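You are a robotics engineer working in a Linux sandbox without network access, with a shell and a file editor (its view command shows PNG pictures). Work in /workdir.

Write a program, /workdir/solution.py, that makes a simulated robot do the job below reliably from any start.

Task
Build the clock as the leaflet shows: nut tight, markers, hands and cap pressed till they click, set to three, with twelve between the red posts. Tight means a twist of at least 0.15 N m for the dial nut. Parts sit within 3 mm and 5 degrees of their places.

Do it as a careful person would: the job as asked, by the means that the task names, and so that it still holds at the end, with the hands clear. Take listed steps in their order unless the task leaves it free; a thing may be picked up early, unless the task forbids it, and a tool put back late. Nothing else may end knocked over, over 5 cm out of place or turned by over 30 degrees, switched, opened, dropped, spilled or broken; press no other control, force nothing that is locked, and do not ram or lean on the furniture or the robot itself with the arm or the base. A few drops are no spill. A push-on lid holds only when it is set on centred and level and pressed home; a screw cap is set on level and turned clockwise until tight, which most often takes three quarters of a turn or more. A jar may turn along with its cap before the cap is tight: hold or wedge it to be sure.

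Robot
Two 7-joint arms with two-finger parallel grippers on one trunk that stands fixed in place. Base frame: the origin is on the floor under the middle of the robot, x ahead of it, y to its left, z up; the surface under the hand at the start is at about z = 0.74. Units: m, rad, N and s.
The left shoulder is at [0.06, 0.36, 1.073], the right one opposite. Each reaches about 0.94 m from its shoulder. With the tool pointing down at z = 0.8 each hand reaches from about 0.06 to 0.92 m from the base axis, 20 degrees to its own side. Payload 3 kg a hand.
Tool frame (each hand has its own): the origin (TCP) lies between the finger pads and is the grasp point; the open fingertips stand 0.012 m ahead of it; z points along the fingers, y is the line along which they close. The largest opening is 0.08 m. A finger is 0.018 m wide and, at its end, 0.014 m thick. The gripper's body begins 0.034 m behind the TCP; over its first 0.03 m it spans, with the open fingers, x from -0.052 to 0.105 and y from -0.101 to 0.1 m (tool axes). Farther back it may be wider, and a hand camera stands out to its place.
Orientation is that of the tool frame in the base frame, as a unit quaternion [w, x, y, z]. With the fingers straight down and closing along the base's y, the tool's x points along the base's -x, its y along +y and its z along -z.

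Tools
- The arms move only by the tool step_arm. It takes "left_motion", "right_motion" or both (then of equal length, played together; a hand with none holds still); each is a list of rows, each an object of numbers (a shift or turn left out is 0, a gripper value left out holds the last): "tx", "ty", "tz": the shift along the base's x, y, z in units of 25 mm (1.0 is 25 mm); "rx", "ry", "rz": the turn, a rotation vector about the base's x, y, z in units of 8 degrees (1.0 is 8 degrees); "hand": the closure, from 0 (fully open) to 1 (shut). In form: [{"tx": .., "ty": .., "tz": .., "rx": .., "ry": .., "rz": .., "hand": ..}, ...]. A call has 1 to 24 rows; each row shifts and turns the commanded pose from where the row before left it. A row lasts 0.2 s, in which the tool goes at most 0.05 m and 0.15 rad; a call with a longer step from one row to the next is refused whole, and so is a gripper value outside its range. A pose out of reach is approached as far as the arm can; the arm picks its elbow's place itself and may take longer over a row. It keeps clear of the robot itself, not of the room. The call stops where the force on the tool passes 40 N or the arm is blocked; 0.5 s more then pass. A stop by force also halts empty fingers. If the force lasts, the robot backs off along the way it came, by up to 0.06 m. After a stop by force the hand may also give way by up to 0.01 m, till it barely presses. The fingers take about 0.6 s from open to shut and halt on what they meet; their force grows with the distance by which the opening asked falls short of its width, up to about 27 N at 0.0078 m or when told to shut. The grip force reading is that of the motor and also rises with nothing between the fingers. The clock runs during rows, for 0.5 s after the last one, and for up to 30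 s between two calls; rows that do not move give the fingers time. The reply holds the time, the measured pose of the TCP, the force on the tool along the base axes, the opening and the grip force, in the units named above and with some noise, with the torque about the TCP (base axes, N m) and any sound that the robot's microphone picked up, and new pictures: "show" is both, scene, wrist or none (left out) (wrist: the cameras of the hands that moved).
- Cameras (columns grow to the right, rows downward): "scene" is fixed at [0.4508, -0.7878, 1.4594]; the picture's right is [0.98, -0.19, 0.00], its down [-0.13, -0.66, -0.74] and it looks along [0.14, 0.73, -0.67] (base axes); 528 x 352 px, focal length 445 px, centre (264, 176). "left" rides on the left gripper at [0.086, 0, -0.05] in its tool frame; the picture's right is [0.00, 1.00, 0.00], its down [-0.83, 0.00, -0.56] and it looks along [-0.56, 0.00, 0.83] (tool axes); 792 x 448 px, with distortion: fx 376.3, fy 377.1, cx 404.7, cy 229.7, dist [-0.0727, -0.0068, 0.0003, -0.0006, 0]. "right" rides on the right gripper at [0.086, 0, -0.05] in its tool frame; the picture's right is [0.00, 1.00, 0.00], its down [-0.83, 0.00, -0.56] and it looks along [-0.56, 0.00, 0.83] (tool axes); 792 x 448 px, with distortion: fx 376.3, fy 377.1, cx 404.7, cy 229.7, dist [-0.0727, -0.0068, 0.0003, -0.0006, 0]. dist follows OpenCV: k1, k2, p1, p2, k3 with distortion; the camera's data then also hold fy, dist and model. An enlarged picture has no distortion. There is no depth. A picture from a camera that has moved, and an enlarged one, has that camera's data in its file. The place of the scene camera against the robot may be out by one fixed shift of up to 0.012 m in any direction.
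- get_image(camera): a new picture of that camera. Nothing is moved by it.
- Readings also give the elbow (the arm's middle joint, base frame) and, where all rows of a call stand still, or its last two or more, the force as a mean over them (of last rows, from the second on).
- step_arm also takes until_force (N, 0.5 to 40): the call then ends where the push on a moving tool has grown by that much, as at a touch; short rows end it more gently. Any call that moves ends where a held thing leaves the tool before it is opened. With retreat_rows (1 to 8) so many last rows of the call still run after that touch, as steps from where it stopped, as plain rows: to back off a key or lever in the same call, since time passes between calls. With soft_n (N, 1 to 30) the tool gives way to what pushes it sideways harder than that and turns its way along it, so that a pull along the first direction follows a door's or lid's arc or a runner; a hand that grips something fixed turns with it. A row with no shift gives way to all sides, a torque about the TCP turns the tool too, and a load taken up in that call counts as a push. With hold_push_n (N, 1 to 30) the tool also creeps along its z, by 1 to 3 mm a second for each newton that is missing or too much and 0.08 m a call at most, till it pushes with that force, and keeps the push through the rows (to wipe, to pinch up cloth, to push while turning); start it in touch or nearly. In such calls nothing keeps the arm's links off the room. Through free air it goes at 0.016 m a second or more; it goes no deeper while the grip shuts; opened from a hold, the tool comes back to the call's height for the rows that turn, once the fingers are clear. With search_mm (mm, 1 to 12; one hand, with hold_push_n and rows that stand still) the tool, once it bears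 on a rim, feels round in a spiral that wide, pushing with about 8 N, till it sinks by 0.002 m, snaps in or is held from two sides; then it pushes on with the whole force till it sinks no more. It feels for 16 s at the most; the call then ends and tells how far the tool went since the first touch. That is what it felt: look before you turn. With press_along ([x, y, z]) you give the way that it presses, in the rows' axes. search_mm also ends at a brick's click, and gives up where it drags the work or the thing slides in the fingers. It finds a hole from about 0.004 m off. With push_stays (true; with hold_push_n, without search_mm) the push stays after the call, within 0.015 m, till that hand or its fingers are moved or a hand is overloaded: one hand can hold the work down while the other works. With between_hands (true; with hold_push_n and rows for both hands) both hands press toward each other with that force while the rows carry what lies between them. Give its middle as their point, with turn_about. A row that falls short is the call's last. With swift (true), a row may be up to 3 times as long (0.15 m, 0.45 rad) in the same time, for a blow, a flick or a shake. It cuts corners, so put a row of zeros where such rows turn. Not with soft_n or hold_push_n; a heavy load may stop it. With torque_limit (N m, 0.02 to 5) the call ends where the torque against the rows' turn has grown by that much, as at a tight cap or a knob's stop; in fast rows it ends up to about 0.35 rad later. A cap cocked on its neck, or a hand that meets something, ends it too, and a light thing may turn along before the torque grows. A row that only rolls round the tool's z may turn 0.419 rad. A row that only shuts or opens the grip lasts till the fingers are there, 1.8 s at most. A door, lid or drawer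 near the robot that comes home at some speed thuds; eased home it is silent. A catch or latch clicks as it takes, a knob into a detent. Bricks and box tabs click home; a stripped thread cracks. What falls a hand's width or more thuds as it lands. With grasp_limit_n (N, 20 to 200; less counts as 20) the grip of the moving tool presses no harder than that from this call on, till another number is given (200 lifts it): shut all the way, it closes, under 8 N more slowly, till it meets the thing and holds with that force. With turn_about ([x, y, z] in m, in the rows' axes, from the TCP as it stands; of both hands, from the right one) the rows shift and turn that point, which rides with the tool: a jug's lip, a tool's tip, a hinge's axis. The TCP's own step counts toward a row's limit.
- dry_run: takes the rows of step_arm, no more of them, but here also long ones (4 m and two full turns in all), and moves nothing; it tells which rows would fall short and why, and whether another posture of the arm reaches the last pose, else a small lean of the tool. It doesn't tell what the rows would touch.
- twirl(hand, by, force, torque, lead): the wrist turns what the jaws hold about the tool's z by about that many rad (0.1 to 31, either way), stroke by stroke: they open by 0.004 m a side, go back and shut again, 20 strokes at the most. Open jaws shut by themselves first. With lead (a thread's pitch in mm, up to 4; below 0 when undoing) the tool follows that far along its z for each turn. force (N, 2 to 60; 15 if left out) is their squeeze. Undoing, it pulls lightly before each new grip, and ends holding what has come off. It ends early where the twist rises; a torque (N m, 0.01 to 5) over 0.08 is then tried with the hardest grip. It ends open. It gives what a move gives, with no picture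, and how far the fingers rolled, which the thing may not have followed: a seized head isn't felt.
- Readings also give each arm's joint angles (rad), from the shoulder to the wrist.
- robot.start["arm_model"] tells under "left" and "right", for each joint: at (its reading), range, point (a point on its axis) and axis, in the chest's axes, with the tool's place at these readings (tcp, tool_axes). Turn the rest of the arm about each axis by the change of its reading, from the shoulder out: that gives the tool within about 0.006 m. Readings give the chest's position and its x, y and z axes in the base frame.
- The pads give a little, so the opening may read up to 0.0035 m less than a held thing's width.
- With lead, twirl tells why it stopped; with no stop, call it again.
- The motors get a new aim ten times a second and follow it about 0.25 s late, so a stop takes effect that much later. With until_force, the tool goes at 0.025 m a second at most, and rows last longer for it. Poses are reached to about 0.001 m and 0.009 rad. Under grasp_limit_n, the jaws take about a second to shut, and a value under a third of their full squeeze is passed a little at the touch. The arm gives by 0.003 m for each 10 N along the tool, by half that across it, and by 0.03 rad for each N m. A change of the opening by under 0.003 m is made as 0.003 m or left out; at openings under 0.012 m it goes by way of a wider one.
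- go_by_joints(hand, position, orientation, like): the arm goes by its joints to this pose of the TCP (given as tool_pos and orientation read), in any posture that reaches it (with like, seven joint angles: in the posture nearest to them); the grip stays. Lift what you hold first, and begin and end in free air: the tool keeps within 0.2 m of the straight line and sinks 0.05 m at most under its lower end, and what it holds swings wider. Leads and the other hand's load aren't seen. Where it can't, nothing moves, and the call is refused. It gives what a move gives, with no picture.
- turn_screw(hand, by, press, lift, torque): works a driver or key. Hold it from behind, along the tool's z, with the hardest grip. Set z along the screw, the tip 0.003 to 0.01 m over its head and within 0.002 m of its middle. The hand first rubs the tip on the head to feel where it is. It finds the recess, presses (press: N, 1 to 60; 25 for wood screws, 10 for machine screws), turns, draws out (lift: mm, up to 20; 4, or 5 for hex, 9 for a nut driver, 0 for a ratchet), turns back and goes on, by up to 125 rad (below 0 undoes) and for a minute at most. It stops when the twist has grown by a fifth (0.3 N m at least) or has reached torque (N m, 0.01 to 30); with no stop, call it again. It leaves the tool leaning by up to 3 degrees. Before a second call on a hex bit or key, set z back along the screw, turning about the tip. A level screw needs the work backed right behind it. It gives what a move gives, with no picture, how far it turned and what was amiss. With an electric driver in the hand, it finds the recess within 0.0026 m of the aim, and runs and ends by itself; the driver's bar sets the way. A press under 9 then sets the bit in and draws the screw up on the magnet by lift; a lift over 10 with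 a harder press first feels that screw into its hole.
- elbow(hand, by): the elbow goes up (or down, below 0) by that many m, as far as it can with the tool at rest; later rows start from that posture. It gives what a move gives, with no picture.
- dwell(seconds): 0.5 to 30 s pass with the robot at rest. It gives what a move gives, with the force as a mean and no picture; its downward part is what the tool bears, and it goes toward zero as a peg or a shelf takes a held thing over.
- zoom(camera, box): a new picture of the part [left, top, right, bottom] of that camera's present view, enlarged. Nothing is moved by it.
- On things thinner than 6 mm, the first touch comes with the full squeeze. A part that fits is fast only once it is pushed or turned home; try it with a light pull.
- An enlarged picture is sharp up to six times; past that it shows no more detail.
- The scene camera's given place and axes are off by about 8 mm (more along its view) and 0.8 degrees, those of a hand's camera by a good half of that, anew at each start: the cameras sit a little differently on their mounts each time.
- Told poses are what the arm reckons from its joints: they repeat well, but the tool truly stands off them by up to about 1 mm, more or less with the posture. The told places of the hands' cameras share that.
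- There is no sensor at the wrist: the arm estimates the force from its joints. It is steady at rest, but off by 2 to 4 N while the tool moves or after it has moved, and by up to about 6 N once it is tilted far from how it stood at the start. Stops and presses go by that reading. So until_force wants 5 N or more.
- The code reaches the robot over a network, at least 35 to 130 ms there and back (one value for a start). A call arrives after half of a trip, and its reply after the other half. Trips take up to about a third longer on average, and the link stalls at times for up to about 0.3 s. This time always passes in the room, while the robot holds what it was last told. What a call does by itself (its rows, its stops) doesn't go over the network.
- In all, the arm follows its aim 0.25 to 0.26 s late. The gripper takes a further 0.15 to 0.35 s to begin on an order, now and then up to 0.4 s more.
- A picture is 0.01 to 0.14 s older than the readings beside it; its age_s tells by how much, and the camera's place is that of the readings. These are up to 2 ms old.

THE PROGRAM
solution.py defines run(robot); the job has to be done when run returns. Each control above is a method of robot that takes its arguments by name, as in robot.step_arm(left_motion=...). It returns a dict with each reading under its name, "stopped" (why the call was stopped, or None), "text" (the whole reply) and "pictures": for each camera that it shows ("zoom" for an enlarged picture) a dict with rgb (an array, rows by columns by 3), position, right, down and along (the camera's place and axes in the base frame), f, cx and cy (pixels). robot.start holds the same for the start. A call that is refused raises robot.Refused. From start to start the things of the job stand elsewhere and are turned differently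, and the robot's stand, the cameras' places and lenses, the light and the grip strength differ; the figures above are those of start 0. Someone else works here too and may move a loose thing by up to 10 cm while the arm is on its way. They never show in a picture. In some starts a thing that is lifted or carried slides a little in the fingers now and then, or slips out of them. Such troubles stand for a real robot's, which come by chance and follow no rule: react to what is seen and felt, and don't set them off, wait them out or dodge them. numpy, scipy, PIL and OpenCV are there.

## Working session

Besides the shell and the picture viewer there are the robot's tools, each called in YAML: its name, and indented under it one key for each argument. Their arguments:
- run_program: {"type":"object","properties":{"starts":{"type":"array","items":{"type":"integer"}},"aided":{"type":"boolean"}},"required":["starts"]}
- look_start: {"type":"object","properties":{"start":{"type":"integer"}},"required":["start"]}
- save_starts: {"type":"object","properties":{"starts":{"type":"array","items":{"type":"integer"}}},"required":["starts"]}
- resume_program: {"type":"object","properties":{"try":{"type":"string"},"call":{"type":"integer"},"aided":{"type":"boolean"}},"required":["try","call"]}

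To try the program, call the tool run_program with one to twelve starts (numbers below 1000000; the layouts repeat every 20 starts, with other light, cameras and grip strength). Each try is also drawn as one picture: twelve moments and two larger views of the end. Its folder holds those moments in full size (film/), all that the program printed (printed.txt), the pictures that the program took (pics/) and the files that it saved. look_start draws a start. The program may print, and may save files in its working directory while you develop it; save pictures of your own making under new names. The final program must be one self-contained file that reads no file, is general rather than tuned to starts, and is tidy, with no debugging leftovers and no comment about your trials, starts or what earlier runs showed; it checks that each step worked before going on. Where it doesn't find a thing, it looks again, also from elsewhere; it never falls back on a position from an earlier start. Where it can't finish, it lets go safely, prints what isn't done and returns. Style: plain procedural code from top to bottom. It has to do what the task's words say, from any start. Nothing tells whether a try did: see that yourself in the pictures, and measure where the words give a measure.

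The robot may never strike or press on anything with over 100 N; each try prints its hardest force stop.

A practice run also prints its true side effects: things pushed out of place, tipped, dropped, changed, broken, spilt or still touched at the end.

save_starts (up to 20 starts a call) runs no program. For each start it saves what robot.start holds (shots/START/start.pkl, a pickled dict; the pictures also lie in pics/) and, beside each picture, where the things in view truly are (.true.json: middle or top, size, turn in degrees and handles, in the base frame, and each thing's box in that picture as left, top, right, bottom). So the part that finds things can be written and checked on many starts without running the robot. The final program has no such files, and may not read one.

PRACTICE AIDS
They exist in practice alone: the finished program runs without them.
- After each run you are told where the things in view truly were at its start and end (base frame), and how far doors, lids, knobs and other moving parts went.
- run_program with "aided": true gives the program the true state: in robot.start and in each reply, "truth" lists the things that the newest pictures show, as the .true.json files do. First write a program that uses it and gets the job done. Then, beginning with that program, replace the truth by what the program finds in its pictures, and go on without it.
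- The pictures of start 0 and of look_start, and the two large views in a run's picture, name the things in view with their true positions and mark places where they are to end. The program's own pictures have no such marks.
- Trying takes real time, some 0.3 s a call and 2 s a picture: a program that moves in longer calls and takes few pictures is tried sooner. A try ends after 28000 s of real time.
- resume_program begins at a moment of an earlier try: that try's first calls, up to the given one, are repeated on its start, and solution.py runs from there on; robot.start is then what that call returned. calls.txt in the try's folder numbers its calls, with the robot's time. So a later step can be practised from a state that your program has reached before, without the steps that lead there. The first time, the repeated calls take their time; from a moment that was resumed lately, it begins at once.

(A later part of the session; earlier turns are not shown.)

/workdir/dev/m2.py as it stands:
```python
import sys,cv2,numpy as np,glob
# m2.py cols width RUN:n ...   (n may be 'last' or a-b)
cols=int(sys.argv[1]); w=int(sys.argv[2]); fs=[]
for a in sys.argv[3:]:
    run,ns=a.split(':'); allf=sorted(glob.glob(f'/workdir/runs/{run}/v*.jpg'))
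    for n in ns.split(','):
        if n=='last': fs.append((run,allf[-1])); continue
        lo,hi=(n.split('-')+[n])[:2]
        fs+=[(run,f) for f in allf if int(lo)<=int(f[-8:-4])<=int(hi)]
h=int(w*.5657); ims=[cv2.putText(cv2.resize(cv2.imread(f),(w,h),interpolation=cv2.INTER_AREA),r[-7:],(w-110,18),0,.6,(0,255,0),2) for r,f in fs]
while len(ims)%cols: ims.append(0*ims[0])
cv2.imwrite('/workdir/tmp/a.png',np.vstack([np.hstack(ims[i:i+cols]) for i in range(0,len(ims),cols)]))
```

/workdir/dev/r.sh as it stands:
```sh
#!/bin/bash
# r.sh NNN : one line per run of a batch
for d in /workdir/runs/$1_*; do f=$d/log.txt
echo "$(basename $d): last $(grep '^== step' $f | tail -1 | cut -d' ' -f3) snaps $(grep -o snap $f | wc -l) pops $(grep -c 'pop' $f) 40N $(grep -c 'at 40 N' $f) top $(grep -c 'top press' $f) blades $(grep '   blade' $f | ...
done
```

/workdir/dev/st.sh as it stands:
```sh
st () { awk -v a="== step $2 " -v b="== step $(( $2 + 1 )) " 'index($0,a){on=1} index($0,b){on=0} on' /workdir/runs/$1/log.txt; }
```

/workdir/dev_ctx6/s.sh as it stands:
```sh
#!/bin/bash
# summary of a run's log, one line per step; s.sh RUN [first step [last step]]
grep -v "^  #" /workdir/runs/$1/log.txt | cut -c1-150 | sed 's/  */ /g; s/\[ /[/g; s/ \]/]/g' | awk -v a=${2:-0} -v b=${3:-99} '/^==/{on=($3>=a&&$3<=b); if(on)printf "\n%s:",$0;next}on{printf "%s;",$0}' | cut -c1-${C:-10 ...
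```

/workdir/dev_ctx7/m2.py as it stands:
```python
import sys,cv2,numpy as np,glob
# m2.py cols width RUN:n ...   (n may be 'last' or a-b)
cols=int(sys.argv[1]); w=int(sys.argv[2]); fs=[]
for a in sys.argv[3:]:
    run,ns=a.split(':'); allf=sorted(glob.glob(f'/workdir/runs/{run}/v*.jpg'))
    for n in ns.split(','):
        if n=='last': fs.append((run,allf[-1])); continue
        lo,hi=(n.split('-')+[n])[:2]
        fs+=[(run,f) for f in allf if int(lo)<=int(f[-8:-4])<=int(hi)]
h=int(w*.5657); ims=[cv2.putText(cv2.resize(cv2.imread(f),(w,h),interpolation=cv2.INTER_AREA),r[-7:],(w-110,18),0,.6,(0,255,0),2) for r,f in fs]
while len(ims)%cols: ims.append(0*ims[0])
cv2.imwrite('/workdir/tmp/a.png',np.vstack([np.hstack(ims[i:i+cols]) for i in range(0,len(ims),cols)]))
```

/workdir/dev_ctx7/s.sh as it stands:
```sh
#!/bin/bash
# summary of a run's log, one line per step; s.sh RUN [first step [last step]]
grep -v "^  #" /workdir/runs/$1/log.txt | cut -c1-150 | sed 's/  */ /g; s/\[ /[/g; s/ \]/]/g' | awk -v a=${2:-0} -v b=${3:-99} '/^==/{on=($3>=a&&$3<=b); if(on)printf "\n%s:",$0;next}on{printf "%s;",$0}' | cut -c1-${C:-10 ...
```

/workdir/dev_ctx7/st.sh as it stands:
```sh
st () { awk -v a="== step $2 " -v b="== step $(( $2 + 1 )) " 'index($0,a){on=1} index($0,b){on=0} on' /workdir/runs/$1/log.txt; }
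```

run_program:
  starts: [80,82,83,86,88,89,91,92,94,99]

```text
start 80: the program ran to its end; ended at 1242 s after 817 calls; force stops 1, the hardest at 40 N; side effects: none; picture: runs/047_start80/film.png
truly, at the start (base frame, m): clock cradle middle [0.66, -0.115, 0.772], turned -81.0 degrees; clock movement middle [0.485, -0.291, 0.779], turned 26.0 degrees; rubber washer middle [0.664, 0.209, 0.758], turned -87.0 degrees; poured panel middle [0.685, -0.371, 0.792], turned -92.0 degrees; brass washer middle [0.667, 0.155, 0.757], turned -87.0 degrees; dial nut middle [0.67, 0.1, 0.753], turned -87.0 degrees; large marker middle [0.51, 0.201, 0.761], turned -87.0 degrees; small marker middle [0.554, 0.203, 0.761], turned -87.0 degrees; small marker middle [0.556, 0.157, 0.761], turned -87.0 degrees; large marker middle [0.512, 0.155, 0.761], turned -87.0 degrees; small marker middle [0.558, 0.111, 0.761], turned -87.0 degrees; small marker middle [0.561, 0.065, 0.761], turned -87.0 degrees; large marker middle [0.514, 0.109, 0.761], turned -87.0 degrees; small marker middle [0.597, 0.205, 0.761], turned -87.0 degrees; small marker middle [0.6, 0.159, 0.761], turned -87.0 degrees; large marker middle [0.517, 0.063, 0.761], turned -87.0 degrees
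truly, at the end (base frame, m): clock cradle middle [0.66, -0.115, 0.772], turned -81.0 degrees; clock movement middle [0.669, -0.114, 0.804], turned -81.0 degrees; rubber washer middle [0.66, -0.115, 0.792], turned -88.0 degrees; poured panel middle [0.659, -0.115, 0.797], turned -80.0 degrees; brass washer middle [0.659, -0.115, 0.801], turned -87.0 degrees; dial nut middle [0.66, -0.115, 0.807], turned -103.0 degrees; large marker middle [0.672, -0.187, 0.802], turned -87.0 degrees; small marker middle [0.706, -0.172, 0.802], turned -87.0 degrees; small marker middle [0.591, -0.09, 0.802], turned -87.0 degrees; large marker middle [0.647, -0.043, 0.802], turned -87.0 degrees; small marker middle [0.685, -0.047, 0.802], turned -87.0 degrees; small marker middle [0.728, -0.141, 0.802], turned -57.0 degrees; large marker middle [0.588, -0.128, 0.802], turned -87.0 degrees; small marker middle [0.634, -0.184, 0.802], turned -86.0 degrees; small marker middle [0.603, -0.162, 0.802], turned -87.0 degrees; large marker middle [0.731, -0.103, 0.802], turned -87.0 degrees

start 82: the program ran to its end; ended at 1116 s after 796 calls; force stops 0; side effects: none; picture: runs/047_start82/film.png
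truly, at the start (base frame, m): clock cradle middle [0.593, -0.065, 0.772], turned 83.0 degrees; clock movement middle [0.432, -0.26, 0.779], turned 56.0 degrees; rubber washer middle [0.62, 0.252, 0.758], turned -93.0 degrees; poured panel middle [0.63, -0.315, 0.792], turned -90.0 degrees; brass washer middle [0.616, 0.198, 0.757], turned -93.0 degrees; dial nut middle [0.613, 0.143, 0.753], turned -93.0 degrees; large marker middle [0.465, 0.261, 0.761], turned -93.0 degrees; small marker middle [0.509, 0.258, 0.761], turned -93.0 degrees; small marker middle [0.506, 0.213, 0.761], turned -93.0 degrees; large marker middle [0.462, 0.215, 0.761], turned -93.0 degrees; small marker middle [0.503, 0.167, 0.761], turned -93.0 degrees; small marker middle [0.501, 0.121, 0.761], turned -93.0 degrees; large marker middle [0.459, 0.169, 0.761], turned -93.0 degrees; small marker middle [0.553, 0.256, 0.761], turned -93.0 degrees; small marker middle [0.55, 0.21, 0.761], turned -93.0 degrees; large marker middle [0.457, 0.123, 0.761], turned -93.0 degrees
truly, at the end (base frame, m): clock cradle middle [0.589, -0.064, 0.772], turned 84.0 degrees; clock movement middle [0.58, -0.063, 0.804], turned 83.0 degrees; rubber washer middle [0.59, -0.064, 0.792], turned -97.0 degrees; poured panel middle [0.589, -0.063, 0.797], turned -96.0 degrees; brass washer middle [0.59, -0.063, 0.801], turned -93.0 degrees; dial nut middle [0.59, -0.064, 0.807], turned -119.0 degrees; large marker middle [0.662, -0.071, 0.802], turned -94.0 degrees; small marker middle [0.546, -0.122, 0.802], turned -94.0 degrees; small marker middle [0.633, -0.005, 0.802], turned -94.0 degrees; large marker middle [0.581, -0.136, 0.802], turned -94.0 degrees; small marker middle [0.56, 0.003, 0.802],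 turned -94.0 degrees; small marker middle [0.531, -0.02, 0.802], turned -64.0 degrees; large marker middle [0.597, 0.009, 0.802], turned -95.0 degrees; small marker middle [0.648, -0.107, 0.802], turned -94.0 degrees; small marker middle [0.619, -0.13, 0.802], turned -95.0 degrees; large marker middle [0.517, -0.055, 0.802], turned -95.0 degrees

start 83: the program ran to its end; ended at 1349 s after 951 calls; force stops 1, the hardest at 40 N; side effects: none; picture: runs/047_start83/film.png
truly, at the start (base frame, m): clock cradle middle [0.636, -0.062, 0.772], turned 4.0 degrees; clock movement middle [0.566, -0.305, 0.779], turned 93.0 degrees; rubber washer middle [0.713, 0.261, 0.758], turned -89.0 degrees; poured panel middle [0.739, -0.351, 0.792], turned -95.0 degrees; brass washer middle [0.714, 0.207, 0.757], turned -89.0 degrees; dial nut middle [0.714, 0.152, 0.753], turned -89.0 degrees; large marker middle [0.558, 0.259, 0.761], turned -89.0 degrees; small marker middle [0.602, 0.259, 0.761], turned -89.0 degrees; small marker middle [0.603, 0.213, 0.761], turned -89.0 degrees; large marker middle [0.559, 0.213, 0.761], turned -89.0 degrees; small marker middle [0.603, 0.167, 0.761], turned -89.0 degrees; small marker middle [0.604, 0.121, 0.761], turned -89.0 degrees; large marker middle [0.559, 0.167, 0.761], turned -89.0 degrees; small marker middle [0.646, 0.26, 0.761], turned -89.0 degrees; small marker middle [0.647, 0.214, 0.761], turned -89.0 degrees; large marker middle [0.56, 0.121, 0.761], turned -89.0 degrees
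truly, at the end (base frame, m): clock cradle middle [0.633, -0.063, 0.772], turned 5.0 degrees; clock movement middle [0.632, -0.053, 0.804], turned 5.0 degrees; rubber washer middle [0.633, -0.063, 0.792], turned -92.0 degrees; poured panel middle [0.633, -0.062, 0.797], turned -85.0 degrees; brass washer middle [0.633, -0.063, 0.801], turned -91.0 degrees; dial nut middle [0.632, -0.063, 0.807], turned -110.0 degrees; large marker middle [0.705, -0.056, 0.802], turned -89.0 degrees; small marker middle [0.566, -0.032, 0.802], turned -88.0 degrees; small marker middle [0.602, -0.129, 0.802], turned -89.0 degrees; large marker middle [0.639, -0.135, 0.802], turned -89.0 degrees; small marker middle [0.573, -0.104, 0.802], turned -89.0 degrees; small marker middle [0.663, 0.004, 0.802], turned -28.0 degrees; large marker middle [0.56, -0.069, 0.802], turned -89.0 degrees; small marker middle [0.699, -0.093, 0.802], turned -88.0 degrees; small marker middle [0.675, -0.122, 0.802], turned -89.0 degrees; large marker middle [0.626, 0.01, 0.802], turned -44.0 degrees
panel: the hands do not close on the panel

start 86: the program ran to its end; ended at 1251 s after 879 calls; force stops 0; side effects: none; picture: runs/047_start86/film.png
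truly, at the start (base frame, m): clock cradle middle [0.517, -0.105, 0.772], turned 169.0 degrees; clock movement middle [0.373, -0.294, 0.779], turned -98.0 degrees; rubber washer middle [0.51, 0.214, 0.758], turned -90.0 degrees; poured panel middle [0.523, -0.375, 0.792], turned -98.0 degrees; brass washer middle [0.51, 0.16, 0.757], turned -90.0 degrees; dial nut middle [0.51, 0.105, 0.753], turned -90.0 degrees; large marker middle [0.355, 0.214, 0.761], turned -90.0 degrees; small marker middle [0.399, 0.214, 0.761], turned -90.0 degrees; small marker middle [0.399, 0.168, 0.761], turned -90.0 degrees; large marker middle [0.355, 0.168, 0.761], turned -90.0 degrees; small marker middle [0.399, 0.122, 0.761], turned -90.0 degrees; small marker middle [0.399, 0.076, 0.761], turned -90.0 degrees; large marker middle [0.355, 0.122, 0.761], turned -90.0 degrees; small marker middle [0.443, 0.214, 0.761], turned -90.0 degrees; small marker middle [0.443, 0.168, 0.761], turned -90.0 degrees; large marker middle [0.355, 0.076, 0.761], turned -90.0 degrees
truly, at the end (base frame, m): clock cradle middle [0.516, -0.106, 0.772], turned 169.0 degrees; rubber washer middle [0.517, -0.106, 0.792], turned -95.0 degrees; poured panel middle [0.516, -0.105, 0.797], turned -101.0 degrees; brass washer middle [0.516, -0.105, 0.801], turned -90.0 degrees; dial nut middle [0.516, -0.106, 0.807], turned -141.0 degrees; large marker middle [0.502, -0.177, 0.802], turned -90.0 degrees; small marker middle [0.468, -0.16, 0.802], turned -90.0 degrees; small marker middle [0.461, -0.057, 0.802], turned -90.0 degrees; large marker middle [0.588, -0.119, 0.802], turned -90.0 degrees; small marker middle [0.447, -0.129, 0.802], turned -90.0 degrees; small marker middle [0.585, -0.081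, 0.802], turned -90.0 degrees; large marker middle [0.53, -0.033, 0.802], turned -90.0 degrees; small marker middle [0.571, -0.153, 0.802], turned -90.0 degrees; small marker middle [0.564, -0.05, 0.802], turned -90.0 degrees; large marker middle [0.445, -0.092, 0.802], turned -91.0 degrees; small marker middle [0.492, -0.036, 0.802], turned -91.0 degrees
calibrating the left camera: a move was stopped: stopped in row 1 (left hand): the arm was blocked (fo
hour hand: the hour hand could not be gripped

start 88: the program ran to its end; ended at 1360 s after 958 calls; force stops 0; side effects: none; picture: runs/047_start88/film.png
truly, at the start (base frame, m): clock cradle middle [0.593, -0.129, 0.772], turned -72.0 degrees; clock movement middle [0.516, -0.388, 0.779], turned 1.0 degrees; rubber washer middle [0.66, 0.214, 0.758], turned -90.0 degrees; poured panel middle [0.695, -0.4, 0.792], turned -83.0 degrees; brass washer middle [0.66, 0.16, 0.757], turned -90.0 degrees; dial nut middle [0.648, 0.094, 0.753], turned 11.0 degrees; large marker middle [0.505, 0.214, 0.761], turned -90.0 degrees; small marker middle [0.549, 0.214, 0.761], turned -90.0 degrees; small marker middle [0.549, 0.168, 0.761], turned -90.0 degrees; large marker middle [0.505, 0.168, 0.761], turned -90.0 degrees; small marker middle [0.549, 0.122, 0.761], turned -90.0 degrees; small marker middle [0.549, 0.076, 0.761], turned -90.0 degrees; large marker middle [0.505, 0.122, 0.761], turned -90.0 degrees; small marker middle [0.593, 0.214, 0.761], turned -90.0 degrees; small marker middle [0.593, 0.168, 0.761], turned -90.0 degrees; large marker middle [0.505, 0.076, 0.761], turned -90.0 degrees
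truly, at the end (base frame, m): clock cradle middle [0.593, -0.129, 0.772], turned -72.0 degrees; clock movement middle [0.603, -0.127, 0.804], turned -73.0 degrees; rubber washer middle [0.594, -0.129, 0.792], turned -86.0 degrees; poured panel middle [0.593, -0.129, 0.797], turned -72.0 degrees; brass washer middle [0.594, -0.129, 0.801], turned 179.0 degrees; dial nut middle [0.594, -0.129, 0.807], turned 16.0 degrees; large marker middle [0.524, -0.151, 0.802], turned -90.0 degrees; small marker middle [0.578, -0.2, 0.802], turned -90.0 degrees; small marker middle [0.522, -0.113, 0.802], turned -90.0 degrees; large marker middle [0.571, -0.059, 0.802], turned -90.0 degrees; small marker middle [0.609, -0.057, 0.802], turned -90.0 degrees; small marker middle [0.665, -0.144, 0.802], turned -77.0 degrees; large marker middle [0.663, -0.106, 0.802], turned -91.0 degrees; small marker middle [0.544, -0.183, 0.802], turned -90.0 degrees; small marker middle [0.642, -0.075, 0.802], turned -90.0 degrees; large marker middle [0.616, -0.198, 0.802], turned -91.0 degrees
panel: the hands do not close on the panel

start 89: the program ran to its end; ended at 1408 s after 980 calls; force stops 0; side effects: none; picture: runs/047_start89/film.png
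truly, at the start (base frame, m): clock cradle middle [0.652, -0.119, 0.772], turned 98.0 degrees; clock movement middle [0.535, -0.345, 0.779], turned -95.0 degrees; rubber washer middle [0.671, 0.208, 0.758], turned -93.0 degrees; poured panel middle [0.688, -0.42, 0.792], turned -95.0 degrees; brass washer middle [0.668, 0.154, 0.757], turned -93.0 degrees; dial nut middle [0.666, 0.099, 0.753], turned -93.0 degrees; large marker middle [0.516, 0.215, 0.761], turned -93.0 degrees; small marker middle [0.56, 0.213, 0.761], turned -93.0 degrees; small marker middle [0.558, 0.167, 0.761], turned -93.0 degrees; large marker middle [0.514, 0.169, 0.761], turned -93.0 degrees; small marker middle [0.555, 0.121, 0.761], turned -93.0 degrees; small marker middle [0.553, 0.075, 0.761], turned -93.0 degrees; large marker middle [0.512, 0.123, 0.761], turned -93.0 degrees; small marker middle [0.604, 0.211, 0.761], turned -93.0 degrees; small marker middle [0.602, 0.165, 0.761], turned -93.0 degrees; large marker middle [0.509, 0.077, 0.761], turned -93.0 degrees
truly, at the end (base frame, m): clock cradle middle [0.649, -0.119, 0.772], turned 97.0 degrees; rubber washer middle [0.649, -0.12, 0.792], turned -96.0 degrees; poured panel middle [0.648, -0.119, 0.797], turned -83.0 degrees; brass washer middle [0.649, -0.119, 0.801], turned -94.0 degrees; dial nut middle [0.649, -0.12, 0.807], turned -116.0 degrees; large marker middle [0.576, -0.128, 0.802], turned -94.0 degrees; small marker middle [0.706, -0.075, 0.802], turned -96.0 degrees; small marker middle [0.581, -0.091, 0.802], turned -93.0 degrees; large marker middle [0.639, -0.047, 0.802], turned -94.0 degrees; small marker middle [0.677, -0.052, 0.802], turned -93.0 degrees; small marker middle [0.716, -0.147,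 0.802], turned -64.0 degrees; large marker middle [0.721, -0.11, 0.802], turned -94.0 degrees; small marker middle [0.604, -0.061, 0.802], turned -93.0 degrees; small marker middle [0.59, -0.163, 0.802], turned -93.0 degrees; large marker middle [0.658, -0.192, 0.802], turned -94.0 degrees; small marker middle [0.62, -0.186, 0.802], turned -93.0 degrees
panel: the left hand fell short of its goal
panel: the hands do not close on the panel

start 91: the program ran to its end; ended at 1416 s after 826 calls; force stops 0; side effects: none; picture: runs/047_start91/film.png
truly, at the start (base frame, m): clock cradle middle [0.619, -0.106, 0.772], turned -2.0 degrees; clock movement middle [0.489, -0.32, 0.779], turned -10.0 degrees; rubber washer middle [0.599, 0.205, 0.758], turned -88.0 degrees; poured panel middle [0.629, -0.403, 0.792], turned -100.0 degrees; brass washer middle [0.601, 0.151, 0.757], turned -88.0 degrees; dial nut middle [0.603, 0.096, 0.753], turned -88.0 degrees; large marker middle [0.444, 0.199, 0.761], turned -88.0 degrees; small marker middle [0.488, 0.201, 0.761], turned -88.0 degrees; small marker middle [0.49, 0.155, 0.761], turned -88.0 degrees; large marker middle [0.446, 0.153, 0.761], turned -88.0 degrees; small marker middle [0.491, 0.109, 0.761], turned -88.0 degrees; small marker middle [0.493, 0.063, 0.761], turned -88.0 degrees; large marker middle [0.447, 0.107, 0.761], turned -88.0 degrees; small marker middle [0.532, 0.202, 0.761], turned -88.0 degrees; small marker middle [0.534, 0.156, 0.761], turned -88.0 degrees; large marker middle [0.449, 0.061, 0.761], turned -88.0 degrees
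truly, at the end (base frame, m): clock cradle middle [0.619, -0.107, 0.772], turned -2.0 degrees; clock movement middle [0.619, -0.098, 0.804], turned -2.0 degrees; rubber washer middle [0.619, -0.108, 0.792], turned -88.0 degrees; poured panel middle [0.619, -0.108, 0.797], turned -91.0 degrees; brass washer middle [0.619, -0.108, 0.801], turned -87.0 degrees; dial nut middle [0.619, -0.108, 0.807], turned -157.0 degrees; large marker middle [0.692, -0.109, 0.802], turned -85.0 degrees; small marker middle [0.681, -0.146, 0.802], turned -87.0 degrees; small marker middle [0.657, -0.045, 0.802], turned -87.0 degrees; large marker middle [0.621, -0.035, 0.802], turned -87.0 degrees; small marker middle [0.584, -0.043, 0.802], turned -87.0 degrees; small marker middle [0.557, -0.069, 0.802], turned -75.0 degrees; large marker middle [0.546, -0.106, 0.802], turned -87.0 degrees; small marker middle [0.654, -0.172, 0.802], turned -87.0 degrees; small marker middle [0.683, -0.073, 0.802], turned -87.0 degrees; large marker middle [0.617, -0.18, 0.802], turned -85.0 degrees

start 92: the program ran to its end; ended at 1127 s after 785 calls; force stops 0; side effects: none; picture: runs/047_start92/film.png
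truly, at the start (base frame, m): clock cradle middle [0.592, -0.118, 0.772], turned -174.0 degrees; clock movement middle [0.438, -0.507, 0.77], turned -91.0 degrees; rubber washer middle [0.616, 0.2, 0.758], turned -94.0 degrees; poured panel middle [0.63, -0.365, 0.792], turned -90.0 degrees; brass washer middle [0.612, 0.146, 0.757], turned -94.0 degrees; dial nut middle [0.608, 0.091, 0.753], turned -94.0 degrees; large marker middle [0.461, 0.211, 0.761], turned -94.0 degrees; small marker middle [0.505, 0.208, 0.761], turned -94.0 degrees; small marker middle [0.502, 0.162, 0.761], turned -94.0 degrees; large marker middle [0.458, 0.165, 0.761], turned -94.0 degrees; small marker middle [0.498, 0.116, 0.761], turned -94.0 degrees; small marker middle [0.495, 0.07, 0.761], turned -94.0 degrees; large marker middle [0.454, 0.119, 0.761], turned -94.0 degrees; small marker middle [0.549, 0.205, 0.761], turned -94.0 degrees; small marker middle [0.546, 0.159, 0.761], turned -94.0 degrees; large marker middle [0.451, 0.073, 0.761], turned -94.0 degrees
truly, at the end (base frame, m): clock cradle middle [0.591, -0.119, 0.772], turned -174.0 degrees; rubber washer middle [0.592, -0.118, 0.792], turned -98.0 degrees; poured panel middle [0.591, -0.118, 0.797], turned -84.0 degrees; brass washer middle [0.592, -0.119, 0.801], turned -95.0 degrees; dial nut middle [0.591, -0.118, 0.807], turned -84.0 degrees; large marker middle [0.599, -0.191, 0.802], turned -96.0 degrees; small marker middle [0.548, -0.059, 0.802], turned -97.0 degrees; small marker middle [0.658, -0.148, 0.802], turned -94.0 degrees; large marker middle [0.664, -0.11, 0.802], turned -95.0 degrees; small marker middle [0.621, -0.051, 0.802], turned -94.0 degrees; small marker middle [0.532, -0.161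, 0.802], turned -64.0 degrees; large marker middle [0.584, -0.045, 0.802], turned -94.0 degrees; small marker middle [0.65, -0.075, 0.802], turned -94.0 degrees; small marker middle [0.634, -0.177, 0.802], turned -97.0 degrees; large marker middle [0.519, -0.126, 0.802], turned -80.0 degrees; small marker middle [0.524, -0.088, 0.802], turned -94.0 degrees
movement: the movement could not be gripped

start 94: the program ran to its end; ended at 1117 s after 791 calls; force stops 0; side effects: none; picture: runs/047_start94/film.png
truly, at the start (base frame, m): clock cradle middle [0.593, -0.047, 0.772], turned -89.0 degrees; clock movement middle [0.373, -0.304, 0.78], turned -90.0 degrees; rubber washer middle [0.56, 0.264, 0.758], turned -90.0 degrees; poured panel middle [0.584, -0.327, 0.792], turned -89.0 degrees; brass washer middle [0.56, 0.21, 0.757], turned -90.0 degrees; dial nut middle [0.546, 0.164, 0.753], turned 83.0 degrees; large marker middle [0.405, 0.264, 0.761], turned -90.0 degrees; small marker middle [0.449, 0.264, 0.761], turned -90.0 degrees; small marker middle [0.449, 0.218, 0.761], turned -90.0 degrees; large marker middle [0.405, 0.218, 0.761], turned -90.0 degrees; small marker middle [0.449, 0.172, 0.761], turned -90.0 degrees; small marker middle [0.449, 0.126, 0.761], turned -90.0 degrees; large marker middle [0.405, 0.172, 0.761], turned -90.0 degrees; small marker middle [0.493, 0.264, 0.761], turned -90.0 degrees; small marker middle [0.493, 0.218, 0.761], turned -90.0 degrees; large marker middle [0.405, 0.126, 0.761], turned -90.0 degrees
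truly, at the end (base frame, m): clock cradle middle [0.593, -0.047, 0.772], turned -89.0 degrees; rubber washer middle [0.593, -0.047, 0.792], turned -94.0 degrees; poured panel middle [0.593, -0.047, 0.797], turned -89.0 degrees; brass washer middle [0.593, -0.047, 0.801], turned -90.0 degrees; dial nut middle [0.592, -0.048, 0.807], turned 43.0 degrees; large marker middle [0.666, -0.046, 0.802], turned -90.0 degrees; small marker middle [0.557, -0.111, 0.802], turned -90.0 degrees; small marker middle [0.53, -0.085, 0.802], turned -90.0 degrees; large marker middle [0.594, -0.12, 0.802], turned -90.0 degrees; small marker middle [0.529, -0.012, 0.802], turned -90.0 degrees; small marker middle [0.555, 0.015, 0.802], turned -89.0 degrees; large marker middle [0.52, -0.049, 0.802], turned -90.0 degrees; small marker middle [0.63, -0.11, 0.802], turned -90.0 degrees; small marker middle [0.657, -0.083, 0.802], turned -90.0 degrees; large marker middle [0.591, 0.026, 0.802], turned -90.0 degrees; small marker middle [0.655, -0.01, 0.802], turned -90.0 degrees
panel: the panel is not between the hands

start 99: the program ran to its end; ended at 1163 s after 809 calls; force stops 0; side effects: none; picture: runs/047_start99/film.png
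truly, at the start (base frame, m): clock cradle middle [0.49, -0.11, 0.772], turned -90.0 degrees; clock movement middle [0.345, -0.303, 0.779], turned -4.0 degrees; rubber washer middle [0.533, 0.217, 0.758], turned -91.0 degrees; poured panel middle [0.534, -0.396, 0.792], turned -96.0 degrees; brass washer middle [0.532, 0.163, 0.757], turned -91.0 degrees; dial nut middle [0.532, 0.108, 0.753], turned -91.0 degrees; large marker middle [0.378, 0.219, 0.761], turned -91.0 degrees; small marker middle [0.422, 0.218, 0.761], turned -91.0 degrees; small marker middle [0.422, 0.172, 0.761], turned -91.0 degrees; large marker middle [0.378, 0.173, 0.761], turned -91.0 degrees; small marker middle [0.421, 0.126, 0.761], turned -91.0 degrees; small marker middle [0.42, 0.08, 0.761], turned -91.0 degrees; large marker middle [0.377, 0.127, 0.761], turned -91.0 degrees; small marker middle [0.466, 0.218, 0.761], turned -91.0 degrees; small marker middle [0.466, 0.172, 0.761], turned -91.0 degrees; large marker middle [0.376, 0.081, 0.761], turned -91.0 degrees
truly, at the end (base frame, m): clock cradle middle [0.489, -0.11, 0.772], turned -90.0 degrees; rubber washer middle [0.49, -0.11, 0.792], turned -95.0 degrees; poured panel middle [0.489, -0.11, 0.797], turned -90.0 degrees; brass washer middle [0.489, -0.109, 0.801], turned -90.0 degrees; dial nut middle [0.489, -0.11, 0.807], turned -113.0 degrees; large marker middle [0.489, -0.183, 0.802], turned -91.0 degrees; small marker middle [0.526, -0.047, 0.802], turned -92.0 degrees; small marker middle [0.453, -0.046, 0.802], turned -91.0 degrees; large marker middle [0.562, -0.11, 0.802], turned -90.0 degrees; small marker middle [0.426, -0.073, 0.802], turned -91.0 degrees; small marker middle [0.553, -0.073, 0.802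], turned -46.0 degrees; large marker middle [0.416, -0.109, 0.802], turned -91.0 degrees; small marker middle [0.525, -0.173, 0.802], turned -91.0 degrees; small marker middle [0.552, -0.146, 0.802], turned -91.0 degrees; large marker middle [0.49, -0.037, 0.802], turned -77.0 degrees; small marker middle [0.426, -0.146, 0.802], turned -91.0 degrees
```

```bash
cd /workdir; dev/r.sh 047
```

```text
047_start80: last 23 snaps 15 pops 0 40N 1 top 2 blades 0.4 -0.5 -0.2 0.1  minfinal 0.76 twist -11.5/True 
047_start82: last 23 snaps 15 pops 0 40N 0 top 4 blades 0.1 0.5 -0.5 1.5  minfinal 0.8 twist -2.0/True 
047_start83: last 23 snaps 17 pops 2 40N 1 top 6 blades -0.2 0.3 -0.2 0.8  minfinal 0.8 twist -0.7/True 
047_start86: last 23 snaps 15 pops 0 40N 0 top 3 blades 0.7 -0.1 0.5 0.5  minfinal 0.82 twist -0.7/True 
047_start88: last 23 snaps 15 pops 0 40N 0 top 4 blades 22.9 0.1 -0.6 -0.2 -0.5  minfinal 0.75 twist -2.2/True 
047_start89: last 23 snaps 15 pops 0 40N 0 top 2 blades -0.8 0.3 -1.5 0.4  minfinal 0.79 twist -2.1/True 
047_start91: last 23 snaps 15 pops 0 40N 0 top 2 blades -1.1 0.0 -1.0 0.2  minfinal 0.85 twist -0.5/True 
047_start92: last 23 snaps 15 pops 0 40N 0 top 2 blades 1.2 -0.2 1.3 -0.7  minfinal 0.82 twist -2.3/True 
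047_start94: last 23 snaps 15 pops 0 40N 0 top 2 blades -0.5 0.4 -1.0 -0.8  minfinal 0.73 twist -1.4/True 
047_start99: last 23 snaps 15 pops 0 40N 0 top 4 blades 0.1 -0.6 -0.4 -0.5  minfinal 0.77 twist -2.1/True 
```

```bash
cd /workdir && python3 dev/m2.py 4 440 $(cd runs; for d in 047_*; do echo $d:last; done); . dev/st.sh; for s in 83 88 89 94; do echo "## $s"; C=1300 dev/s.sh 047_start$s 4 4; done
```

```text
## 83

== step 4 panel call 130 real 133 elbow y 0.36: shaft [-0.66 0.16 -0.09] 0.86 0.76; panel [739.06 -350.73 795.25] [-0.06 0.01 -4.83] 1.0; panel [729.99 -312.57 794.41] [0.93 -0.22 -4.83] 0.21; panel [736.48 -348.3 795.31] [-0.13 0.02 -4.8] 1.0; panel [728.91 -309.58 793.11] [-1.24 0.55 -4.07] 0.19; panel [734.73 -346.33 795.09] [-0.06 -0.01 -4.7] 1.0; spare [(np.float64(-0.009), 38), (np.float64(0.14), 116)]; carried [734.89 -347.59 797.09] [0.16 -1.26 2.] [-0.14 -0.37 -4.53] 0.87;TROUBLE panel: the hands do not close on the panel; cradle [636.7 -62.52 740.65] 94.4 0.92; shaft [0.63 -0.87 0.02] 0.8 0.73; panel [735.61 -336.5 795.22] [-0.08 -0.02 -3.85] 1.0; panel [731.51 -332.51 795.05] [-0.08 -0.02 -3.84] 1.0; panel [727.64 -327.73 795.16] [-0.06 -0.03 -3.84] 1.0; spare [(np.float64(0.009), 38), (np.float64(0.148), 117)]; carried [727.68 -328.47 796.98] [0.04 -0.74 1.83] [-0.13 -0.34 -3.69] 0.88; squeeze [16.1 14.81] 10; carried [729.18 -329.13 797.72] [1.54 -1.4 2.56] [-0.72 -0.36 -4.47] 0.73; carried [728.83 -328.53 854.36] [-0.35 0.61 -1.8] [-0.8 -0.32 -4.44] 0.73; carried [693.24 -223.43 856.44] [0.38 0.64 0.29] [-0.3 0.34 4.47] 0.71; stayed [-1. 1. 0.] 0.5 [-1. 0. 0.] 0.74; carried [637.3 -62.61 855.56] [-0.03 0.78 -0.59] [0.79 0.03 4.79] 0.73; carried [637.35 -63.2 844.45]

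## 88

== step 4 panel call 147 real 150 elbow y 0.36: shaft [0.44 0.27 -0.11] 0.74 0.72; panel [695.08 -400.09 794.93] [-0.06 -0.01 6.98] 1.0; panel [681. -391.73 795.78] [-0.22 -0.06 -0.8] 0.23; panel [690.53 -396.07 795.2] [-0.06 -0.02 7.22] 1.0; panel [682.45 -392.07 795.22] [0.74 0.59 3.21] 0.28; panel [687.67 -393.92 795.2] [-0.06 -0. 7.18] 1.0; spare [(np.float64(-0.004), 38), (np.float64(0.147), 100)]; carried [687.19 -394.47 795.48] [-0.48 -0.55 0.27] [0.19 -0.16 7.5] 0.75;TROUBLE panel: the hands do not close on the panel; cradle [593.05 -128.58 740.17] 17.6 0.93; shaft [0.11 -0.42 -0.08] 0.74 0.72; panel [685.21 -387.58 795.11] [-0.04 -0. 7.67] 1.0; panel [680.87 -384.99 795.02] [-0.05 0. 7.7] 1.0; panel [677.58 -382.47 795.3] [-0.05 -0. 7.75] 1.0; spare [(np.float64(0.011), 38), (np.float64(0.159), 100)]; carried [677.38 -383.03 795.6] [-0.2 -0.56 0.31] [0.23 -0.09 8.07] 0.75; squeeze [17.56 16.28] 9; carried [678.17 -384.37 796.19] [0.59 -1.9 0.89] [-1.21 -0.2 7.08] 0.64; carried [677.91 -383.58 853.75] [-0.26 0.79 -1.92] [-1.66 -0.12 7.17] 0.6; carried [646.59 -290.24 855.87] [-0.27 0.05 0.21] [0.32 0.04 17.76] 0.61; stayed [0. 1. 0.] 0.71 [0. 0. 0.] 0.73; carried [593.33 -128.67 854.56] [0.17 0.33 -1.11] [0.12 0.04 17.76] 0.61; carried [593.16 -128.57 844.15] [0. 0.43 0.4

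## 89

== step 4 panel call 127 real 130 elbow y 0.36: shaft [-0.59 0.16 -0.] 0.81 0.73; panel [688.51 -419.97 795.35] [0.11 0.05 -4.85] 1.0; panel [661.75 -389.32 796.62] [-1.37 0.26 -2.31] 0.22; panel [684.36 -415.46 795.24] [0.15 0.03 -4.82] 1.0; panel [660.01 -387.15 797.36] [-0.39 1.81 -2.86] 0.22; panel [681.9 -412.54 795.27] [0.15 0.04 -4.56] 1.0; spare [(np.float64(-0.02), 38), (np.float64(0.175), 109)];TROUBLE panel: the left hand fell short of its goal; cradle [652.42 -118.59 740.5] -172.4 0.92; shaft [0.6 0.76 -0.1] 0.78 0.73; panel [681.7 -412.4 795.44] [0.13 0.03 -4.55] 1.0; panel [657.24 -384.24 796.85] [-0.26 1.56 -2.87] 0.23; panel [678.7 -409.41 795.38] [0.14 0.05 -4.6] 1.0; panel [669.05 -370.41 794.41] [0.11 0.28 -4.03] 0.15; panel [676.16 -406.56 795.25] [0.15 0.05 -4.11] 1.0; spare [(np.float64(-0.012), 38), (np.float64(0.181), 109)]; carried [676.21 -406.29 796.67] [0.05 0.27 1.42] [-0.03 -0.2 -4.55] 0.84;TROUBLE panel: the hands do not close on the panel; cradle [651.99 -118.41 740.24] -172.4 0.92; shaft [0.93 0.8 -0.05] 0.78 0.73; panel [676.48 -400.22 795.14] [0.1 0.03 -3.75] 1.0; panel [673.38 -396.6 794.79] [0.08 -0.25 -3.44] 1.0; panel [670.28 -393.75 795.27] [0.11 0.05 -3.11] 1.0; spare [(np.float64(0.002), 38), (np.float64(0.188), 109)]; carried [670.32 -39

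## 94

== step 4 panel call 144 real 146 elbow y 0.36: shaft [-0.46 0.35 -0.05] 0.82 0.72; panel [583.74 -327.29 795.11] [-0.2 0.01 1.4] 0.99; spare [(np.float64(0.109), 38), (np.float64(0.276), 110)]; carried [582.42 -328.29 796.34] [-1.32 -1. 1.23] [-0.1 -0.4 0.93] 0.83; squeeze [14.56 15.67] 8; carried [583.44 -328. 796.52] [-0.3 -0.71 1.41] [-0.58 -0.41 0.81] 0.72; carried [583.33 -327.49 854.01] [-0.1 0.52 -1.13] [-1.4 -0.43 0.73] 0.7; carried [586.28 -215.96 855.59] [-0.79 0.46 0.45] [0.3 0.06 1.45] 0.71; stayed [0. -1. 0.] 0.61 [-1. 0. 0.] 0.6; carried [593.34 -46.88 854.57] [0.76 -0.37 -0.57] [0.6 0.29 1.04] 0.72; carried [592.51 -46.15 843.5] [-0.08 0.36 0.36] [-0.08 -0.03 1.21] 0.7; carried [592.81 -46.72 819.45] [0.22 -0.21 0.51] [0.08 -0.25 1.12] 0.71; carried [592.8 -45.65 814.94] [0.22 0.86 1.] [0.49 -2.12 1.91] 0.4;TROUBLE panel: the panel is not between the hands; cradle [592.71 -47.84 739.89] 0.6 0.58; shaft [0.37 -0.03 -0.01] 0.73 0.68; panel [593.36 -47.74 800.62] [-0.04 0.02 1.14] 0.98;
```

View /workdir/tmp/a.png

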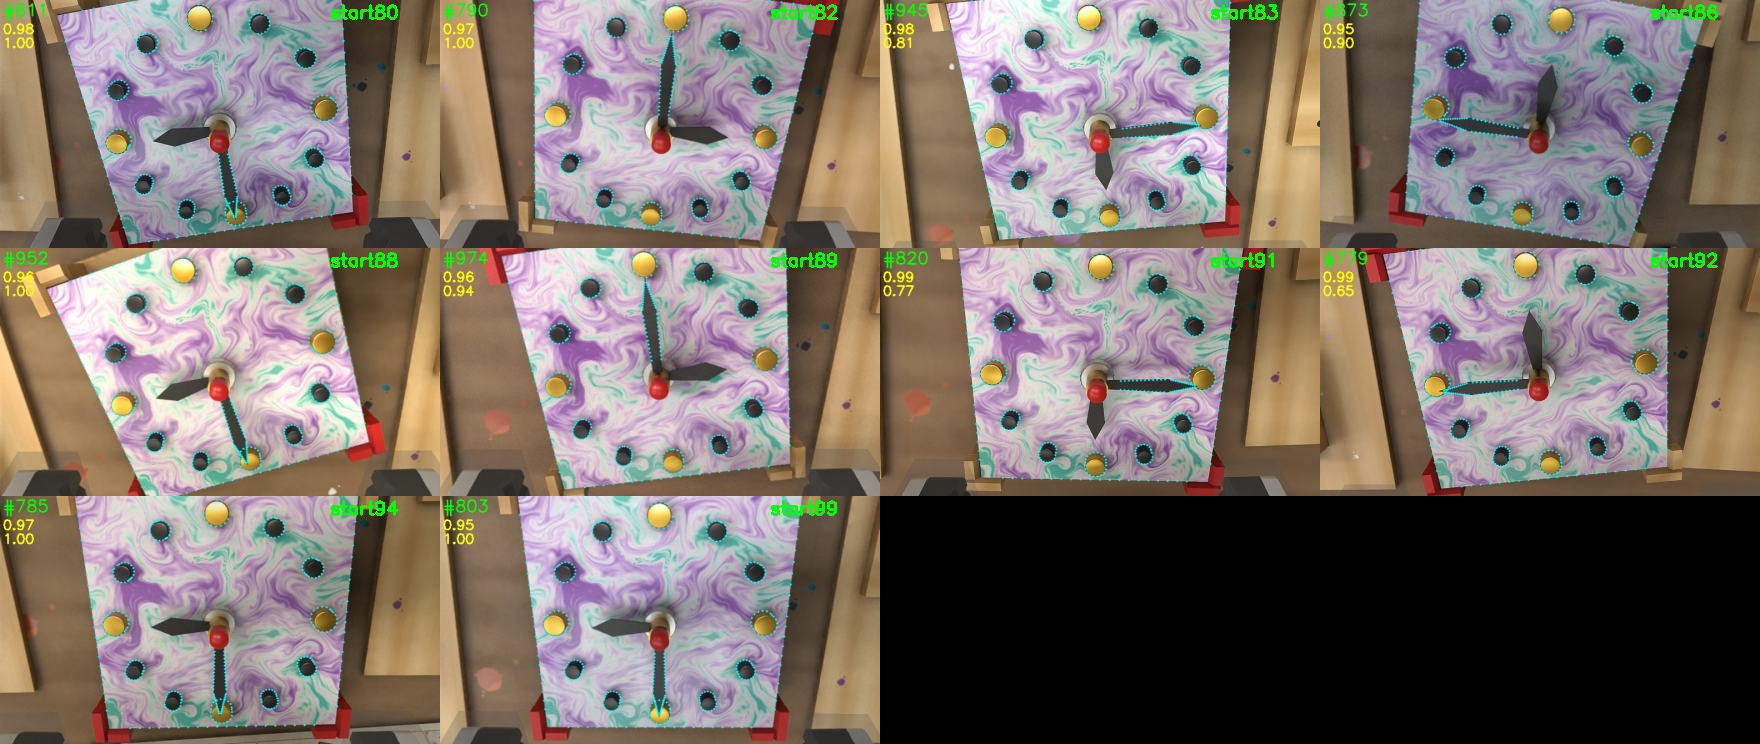

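```bash
cd /workdir && cat dev/p7_panel.py
```

```text
# ---------------------------------------------------------------- the panel
# It is too wide for one pair of jaws and too low to be pinched by its faces, so it is carried between the
# shut left fingers and the two open right fingers, which lean so that their tips reach under its edges.

def square(pose):
    """The same square thing with its x axis toward the side that faces most nearly forward."""
    yaw = bearing(pose[:, 0])
    return pose @ upright((0, 0, 0), wrap(yaw, np.pi / 2) - yaw)


def measure_panel(hand, rough):
    travel(hand, viewpoint(hand, rough[:3, 3], 0.24, 0.0, 15 * DEG))
    view = close_view(hand, place(rough, hole_places()), 35 * MM)
    pose = search([view], panel_outline, turned(rough, np.arange(-8, 9) * DEG), 16 * MM, MM)[0]
    pose = fit([view], panel_outline, pose, doubts(4 * MM, 8 * MM, 3 * DEG, 4 * DEG), 4 * MM)[0]
    pose, seen = fit([view], panel_outline, pose, doubts(2 * MM, MM, 2 * DEG, 0.5 * DEG))
    print("   panel", pose[:3, 3] * 1000, turn_vector(pose[:3, :3]) / DEG, round(seen, 2))
    return pose if seen > 0.6 else None


def locate_panel():
    for view in look_around("right"):
        rough = find_panel(view, W.table + PANEL_ON_BLOCK)
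        panel = None if rough is None else measure_panel("right", rough)
        if panel is not None:
            return square(panel)
    raise Trouble("the panel was not found")


def panel_grips(panel):
    """For each hand, the tool pose at which its fingers just touch the panel's lower edge."""
    grips = {}
    for hand, x in (("left", -38 * MM), ("right", -12 * MM)):
        edge = place(panel, [x, SIDE[hand] * PANEL_HALF, -PANEL_THICKNESS])
        if hand == "left":
            pose = pose_at(edge, azimuth(hand, edge) - 170 * DEG, 22 * DEG)
            touch = [8.5 * MM, 12 * MM, 9 * MM]
        else:
            pose = pose_at(edge, bearing(panel[:, 0]) + 90 * DEG, -10 * DEG)
            touch = [-9 * MM, 0, 7 * MM]
        pose[:3] -= tool_frame(pose)[:3, :3] @ touch
        grips[hand] = pose
    return grips


def shifted(pose, shift):
    return pose + np.r_[shift, 0, 0, 0]


def drag_panel(panel, shift):
    """Slides the panel on what bears it with the two right fingertips. Returns its new pose."""
    hand = "right"
    start = pose_at(panel[:3, 3] + FINGERTIP * UP)
    set_jaws(hand, 24 * MM)
    travel(hand, raised(start, 8 * MM))
    touch_down(hand, start[2] - 6 * MM, 8)
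    push(hand, 10, 1.0)
    play(lines({hand: shifted(W.aim[hand], shift)}, 0.02), hold_push_n=10)
    lift(hand, 40 * MM)
    moved = measure_panel(hand, frame(shift) @ panel)
    return locate_panel() if moved is None else square(moved)


def panel_in_hands(guess):
    """The pose of the panel between the hands, as the left camera sees it."""
    view = close_view("left", place(guess, hole_places()), 20 * MM)
    pose = search([view], panel_outline, turned(guess, np.arange(-4, 5) * DEG), 8 * MM, 0.5 * MM)[0]
    pose, seen = fit([view], panel_outline, pose, doubts(2 * MM, 3 * MM, 2 * DEG, 1.5 * DEG), 1.5 * MM)
    print("   carried", pose[:3, 3] * 1000, (pose - guess)[:3, 3] * 1000, turn_vector(pose[:3, :3]) / DEG, round(seen, 2))
    if seen < 0.4:
        raise Trouble("the panel is not between the hands")
    return pose


def carry(panel, goal, speed):
    """Moves both hands as one, so that the panel goes from one pose to another. Returns where it then is."""
    change = np.r_[goal[:3, 3] - panel[:3, 3], turn_vector(goal[:3, :3] @ panel[:3, :3].T)]
    steps = int(np.ceil(max(1, (np.linalg.norm(change[:3]) + 0.15 * np.linalg.norm(change[3:])) / (0.2 * speed))))
    moves = [frame(panel[:3, 3] + share * change[:3], turn(share * change[3:]) @ panel[:3, :3]) @ inverse(panel)
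             for share in np.arange(1, steps + 1) / steps]
    stopped = play({hand: [tool_pose(step @ tool_frame(W.aim[hand]), W.aim[hand][3]) for step in moves] for hand in HANDS})
    if stopped:
        raise Trouble(f"carrying the panel was stopped: {stopped}")
    return panel_in_hands(goal)


def across():
    """The level direction from the left hand to the right one."""
    return unit(np.r_[(W.aim["right"] - W.aim["left"])[:2], 0])


def close_hands(by, speed):
    play(lines({hand: shifted(W.aim[hand], SIDE[hand] * by * across()) for hand in HANDS}, speed))


def clasp_panel(panel):
    """Brings a hand to either side of the panel and presses them together."""
    grips, gap = panel_grips(panel), 7 * MM
    print("   spare", [(round(spare_reach(h, grips[h]), 3), round(spare_roll(h, grips[h]) / DEG)) for h in HANDS])
    inward = unit(np.r_[(grips["right"] - grips["left"])[:2], 0])
    wide = {hand: shifted(grips[hand], -SIDE[hand] * gap * inward) for hand in HANDS}
    set_jaws("left", 0)
    set_jaws("right", FULL_OPENING)
    travel("right", raised(wide["right"], 0.1))
    cross("left", shifted(wide["left"], [-0.08, 0.12, 0.1]))
    move("left", raised(wide["left"], 0.1))
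    move_hands({hand: raised(wide[hand], 20 * MM) for hand in HANDS}, 0.1)
    if apart(panel_in_hands(panel)[:3, 3], panel[:3, 3]) > 5 * MM or any(touch_down(hand, wide[hand][2], 8, 2 * MM) for hand in HANDS):
        raise Trouble("the hands do not come down beside the panel")
    rest()
    free = {hand: reading(hand, "contact_force") for hand in HANDS}
    close_hands(gap, 0.02)
    for _ in range(16):
        rest()
        squeeze = [-SIDE[hand] * (reading(hand, "contact_force") - free[hand]) @ inward for hand in HANDS]
        if np.mean(squeeze) > 15:
            print("   squeeze", np.array(squeeze), _)
            return
        close_hands(0.8 * MM, 0.02)
    raise Trouble("the hands do not close on the panel")


def cradle_stayed(panel):
    """Whether the left camera, past the carried panel, sees the cradle where it was."""
    view = close_view("left", place(W.cradle, [(x, y, SEAT) for x in (-0.1, 0.1) for y in (-0.1, 0.1)]), 10 * MM)
    hide(view, place(panel, [(x, y, z) for x in (-0.093, 0.093) for y in (-0.093, 0.093) for z in (0, -PANEL_THICKNESS)]))
    cradle, cradle_score = search([view], cradle_outline, [W.cradle], 8 * MM, MM)
    movement, movement_score = search([view], movement_outline, [W.movement], 8 * MM, MM)
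    print("   stayed", (cradle - W.cradle)[:3, 3] * 1000, round(cradle_score, 2), (movement - W.movement)[:3, 3] * 1000, round(movement_score, 2))
    return any(score > 0.25 and apart(pose[:3, 3], former[:3, 3]) < 3.5 * MM
               for score, pose, former in ((cradle_score, cradle, W.cradle), (movement_score, movement, W.movement)))


def carry_panel(panel):
    """Lifts the clasped panel over the shaft and lowers it down the bush, trying a little to each side if it bears on it.
    If the cradle has been moved meanwhile, the panel goes back onto its block."""
    def over(height, aside=np.zeros(3)):
        return upright(shaft_point(height + PANEL_THICKNESS) + aside, bearing(square(W.cradle)[:, 0]))

    home, high, bush = panel_in_hands(panel), over(SHAFT[-1][1] + 15 * MM), SHAFT[0][1]
    lifted = frame((high[2, 3] - home[2, 3]) * UP) @ home
    panel = carry(home, lifted, 0.03)
    panel = carry(panel, frame(0.17 * unit((lifted - high)[:3, 3])) @ high, 0.06)
    if not cradle_stayed(panel):
        carry(carry(panel, lifted, 0.06), frame(-2 * MM * UP) @ home, 0.02)
        raise Trouble("the cradle is not where it was")
    panel = carry(panel, high, 0.06)
    panel = carry(panel, over(SHAFT[-1][1] + 3 * MM), 0.015)
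    for aside in [np.zeros(3), *(0.8 * MM * heading(np.arange(6) * np.pi / 3))]:
        panel = carry(panel, over(bush + 2 * MM, aside), 0.015)
        panel = carry(panel, over(bush - 3 * MM, aside), 0.015)
        if panel[2, 3] < over(bush - 1.5 * MM)[2, 3]:
            panel = carry(panel, over(27 * MM), 0.015)
            carry(panel, over(22 * MM), 0.015)
            return


def seat_panel():
    views = []
    for yaw in (-45, 45):
        travel("left", viewpoint("left", shaft_point(40 * MM), 0.17, yaw * DEG, 0.0))
        views.append(close_view("left", shaft_point(40 * MM), 30 * MM))
    measure_shaft(views, partial(shaft_outline, above=27 * MM))
    panel = locate_panel()
    if apart(panel[:3, 3], W.movement[:3, 3]) > 12 * MM:
        for _ in range(2):
            short = 22 * MM - spare_reach("left", panel_grips(panel)["left"])
            shift = min(0.75 * short, 42 * MM - W.dragged)
            if shift > 4 * MM:
                moved = drag_panel(panel, shift * panel[:3, :3] @ np.array([-1, 1, 0]))
                W.dragged, panel = W.dragged + np.abs(moved - panel)[:2, 3].max(), moved
        try:
            W.two = True
            clasp_panel(panel)
            carry_panel(panel)
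        finally:
            close_hands(-10 * MM, 0.01)
            W.aim = {hand: pose_now(hand) for hand in HANDS}
            move_hands({hand: raised(W.aim[hand], max(0.0, W.table + 0.17 - W.aim[hand][2])) for hand in HANDS}, 0.1)
            W.two = False
        W.views.clear()
        panel = measure_panel("right", W.panel)
    for _ in range(4):
        if panel is None:
            break
        if abs(panel[2, 3] - W.panel[2, 3]) < 1.5 * MM and lean_of(panel) < 1.2 * DEG and apart(panel[:3, 3], W.cradle[:3, 3]) < 3 * MM:
            W.panel_seated = True
            return
        panel = drag_panel(panel, np.r_[(W.cradle - panel)[:2, 3], 0])
    raise Trouble("the panel does not lie in the cradle")
```

```bash
cd /workdir && ls . tmp | head -70; ls runs | head -12; find . -iname "*leaf*" | head
```

```text
.:
__pycache__
dev
dev_ctx2
dev_ctx4
dev_ctx6
dev_ctx7
pics
runs
shots
solution.py
start0
tmp

tmp:
a.png
all_scene.png
b.png
e.py
e1.py
e2.py
e3.py
e4.py
e5.py
e6.py
e7.py
main.py
mounts.pkl
res.pkl
tints.pkl
002_start0
003_start0
004_start0
005_start0
006_start0
007_start1
007_start10
007_start14
007_start18
007_start3
007_start4
008_start0
```

```bash
cd /workdir; ls pics | head; for r in 002 003 004; do ls runs/${r}_start0 runs/${r}_start0/pics | tr '\n' ' ' | cut -c1-700; echo; done
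```

```text
runs/002_start0: calls.txt film film.png printed.txt solution.py 

runs/003_start0: calls.txt film film.png printed.txt solution.py 

runs/004_start0: calls.txt film film.png log.pkl printed.txt solution.py 
ls: cannot access 'runs/002_start0/pics': No such file or directory
ls: cannot access 'runs/003_start0/pics': No such file or directory
ls: cannot access 'runs/004_start0/pics': No such file or directory
```

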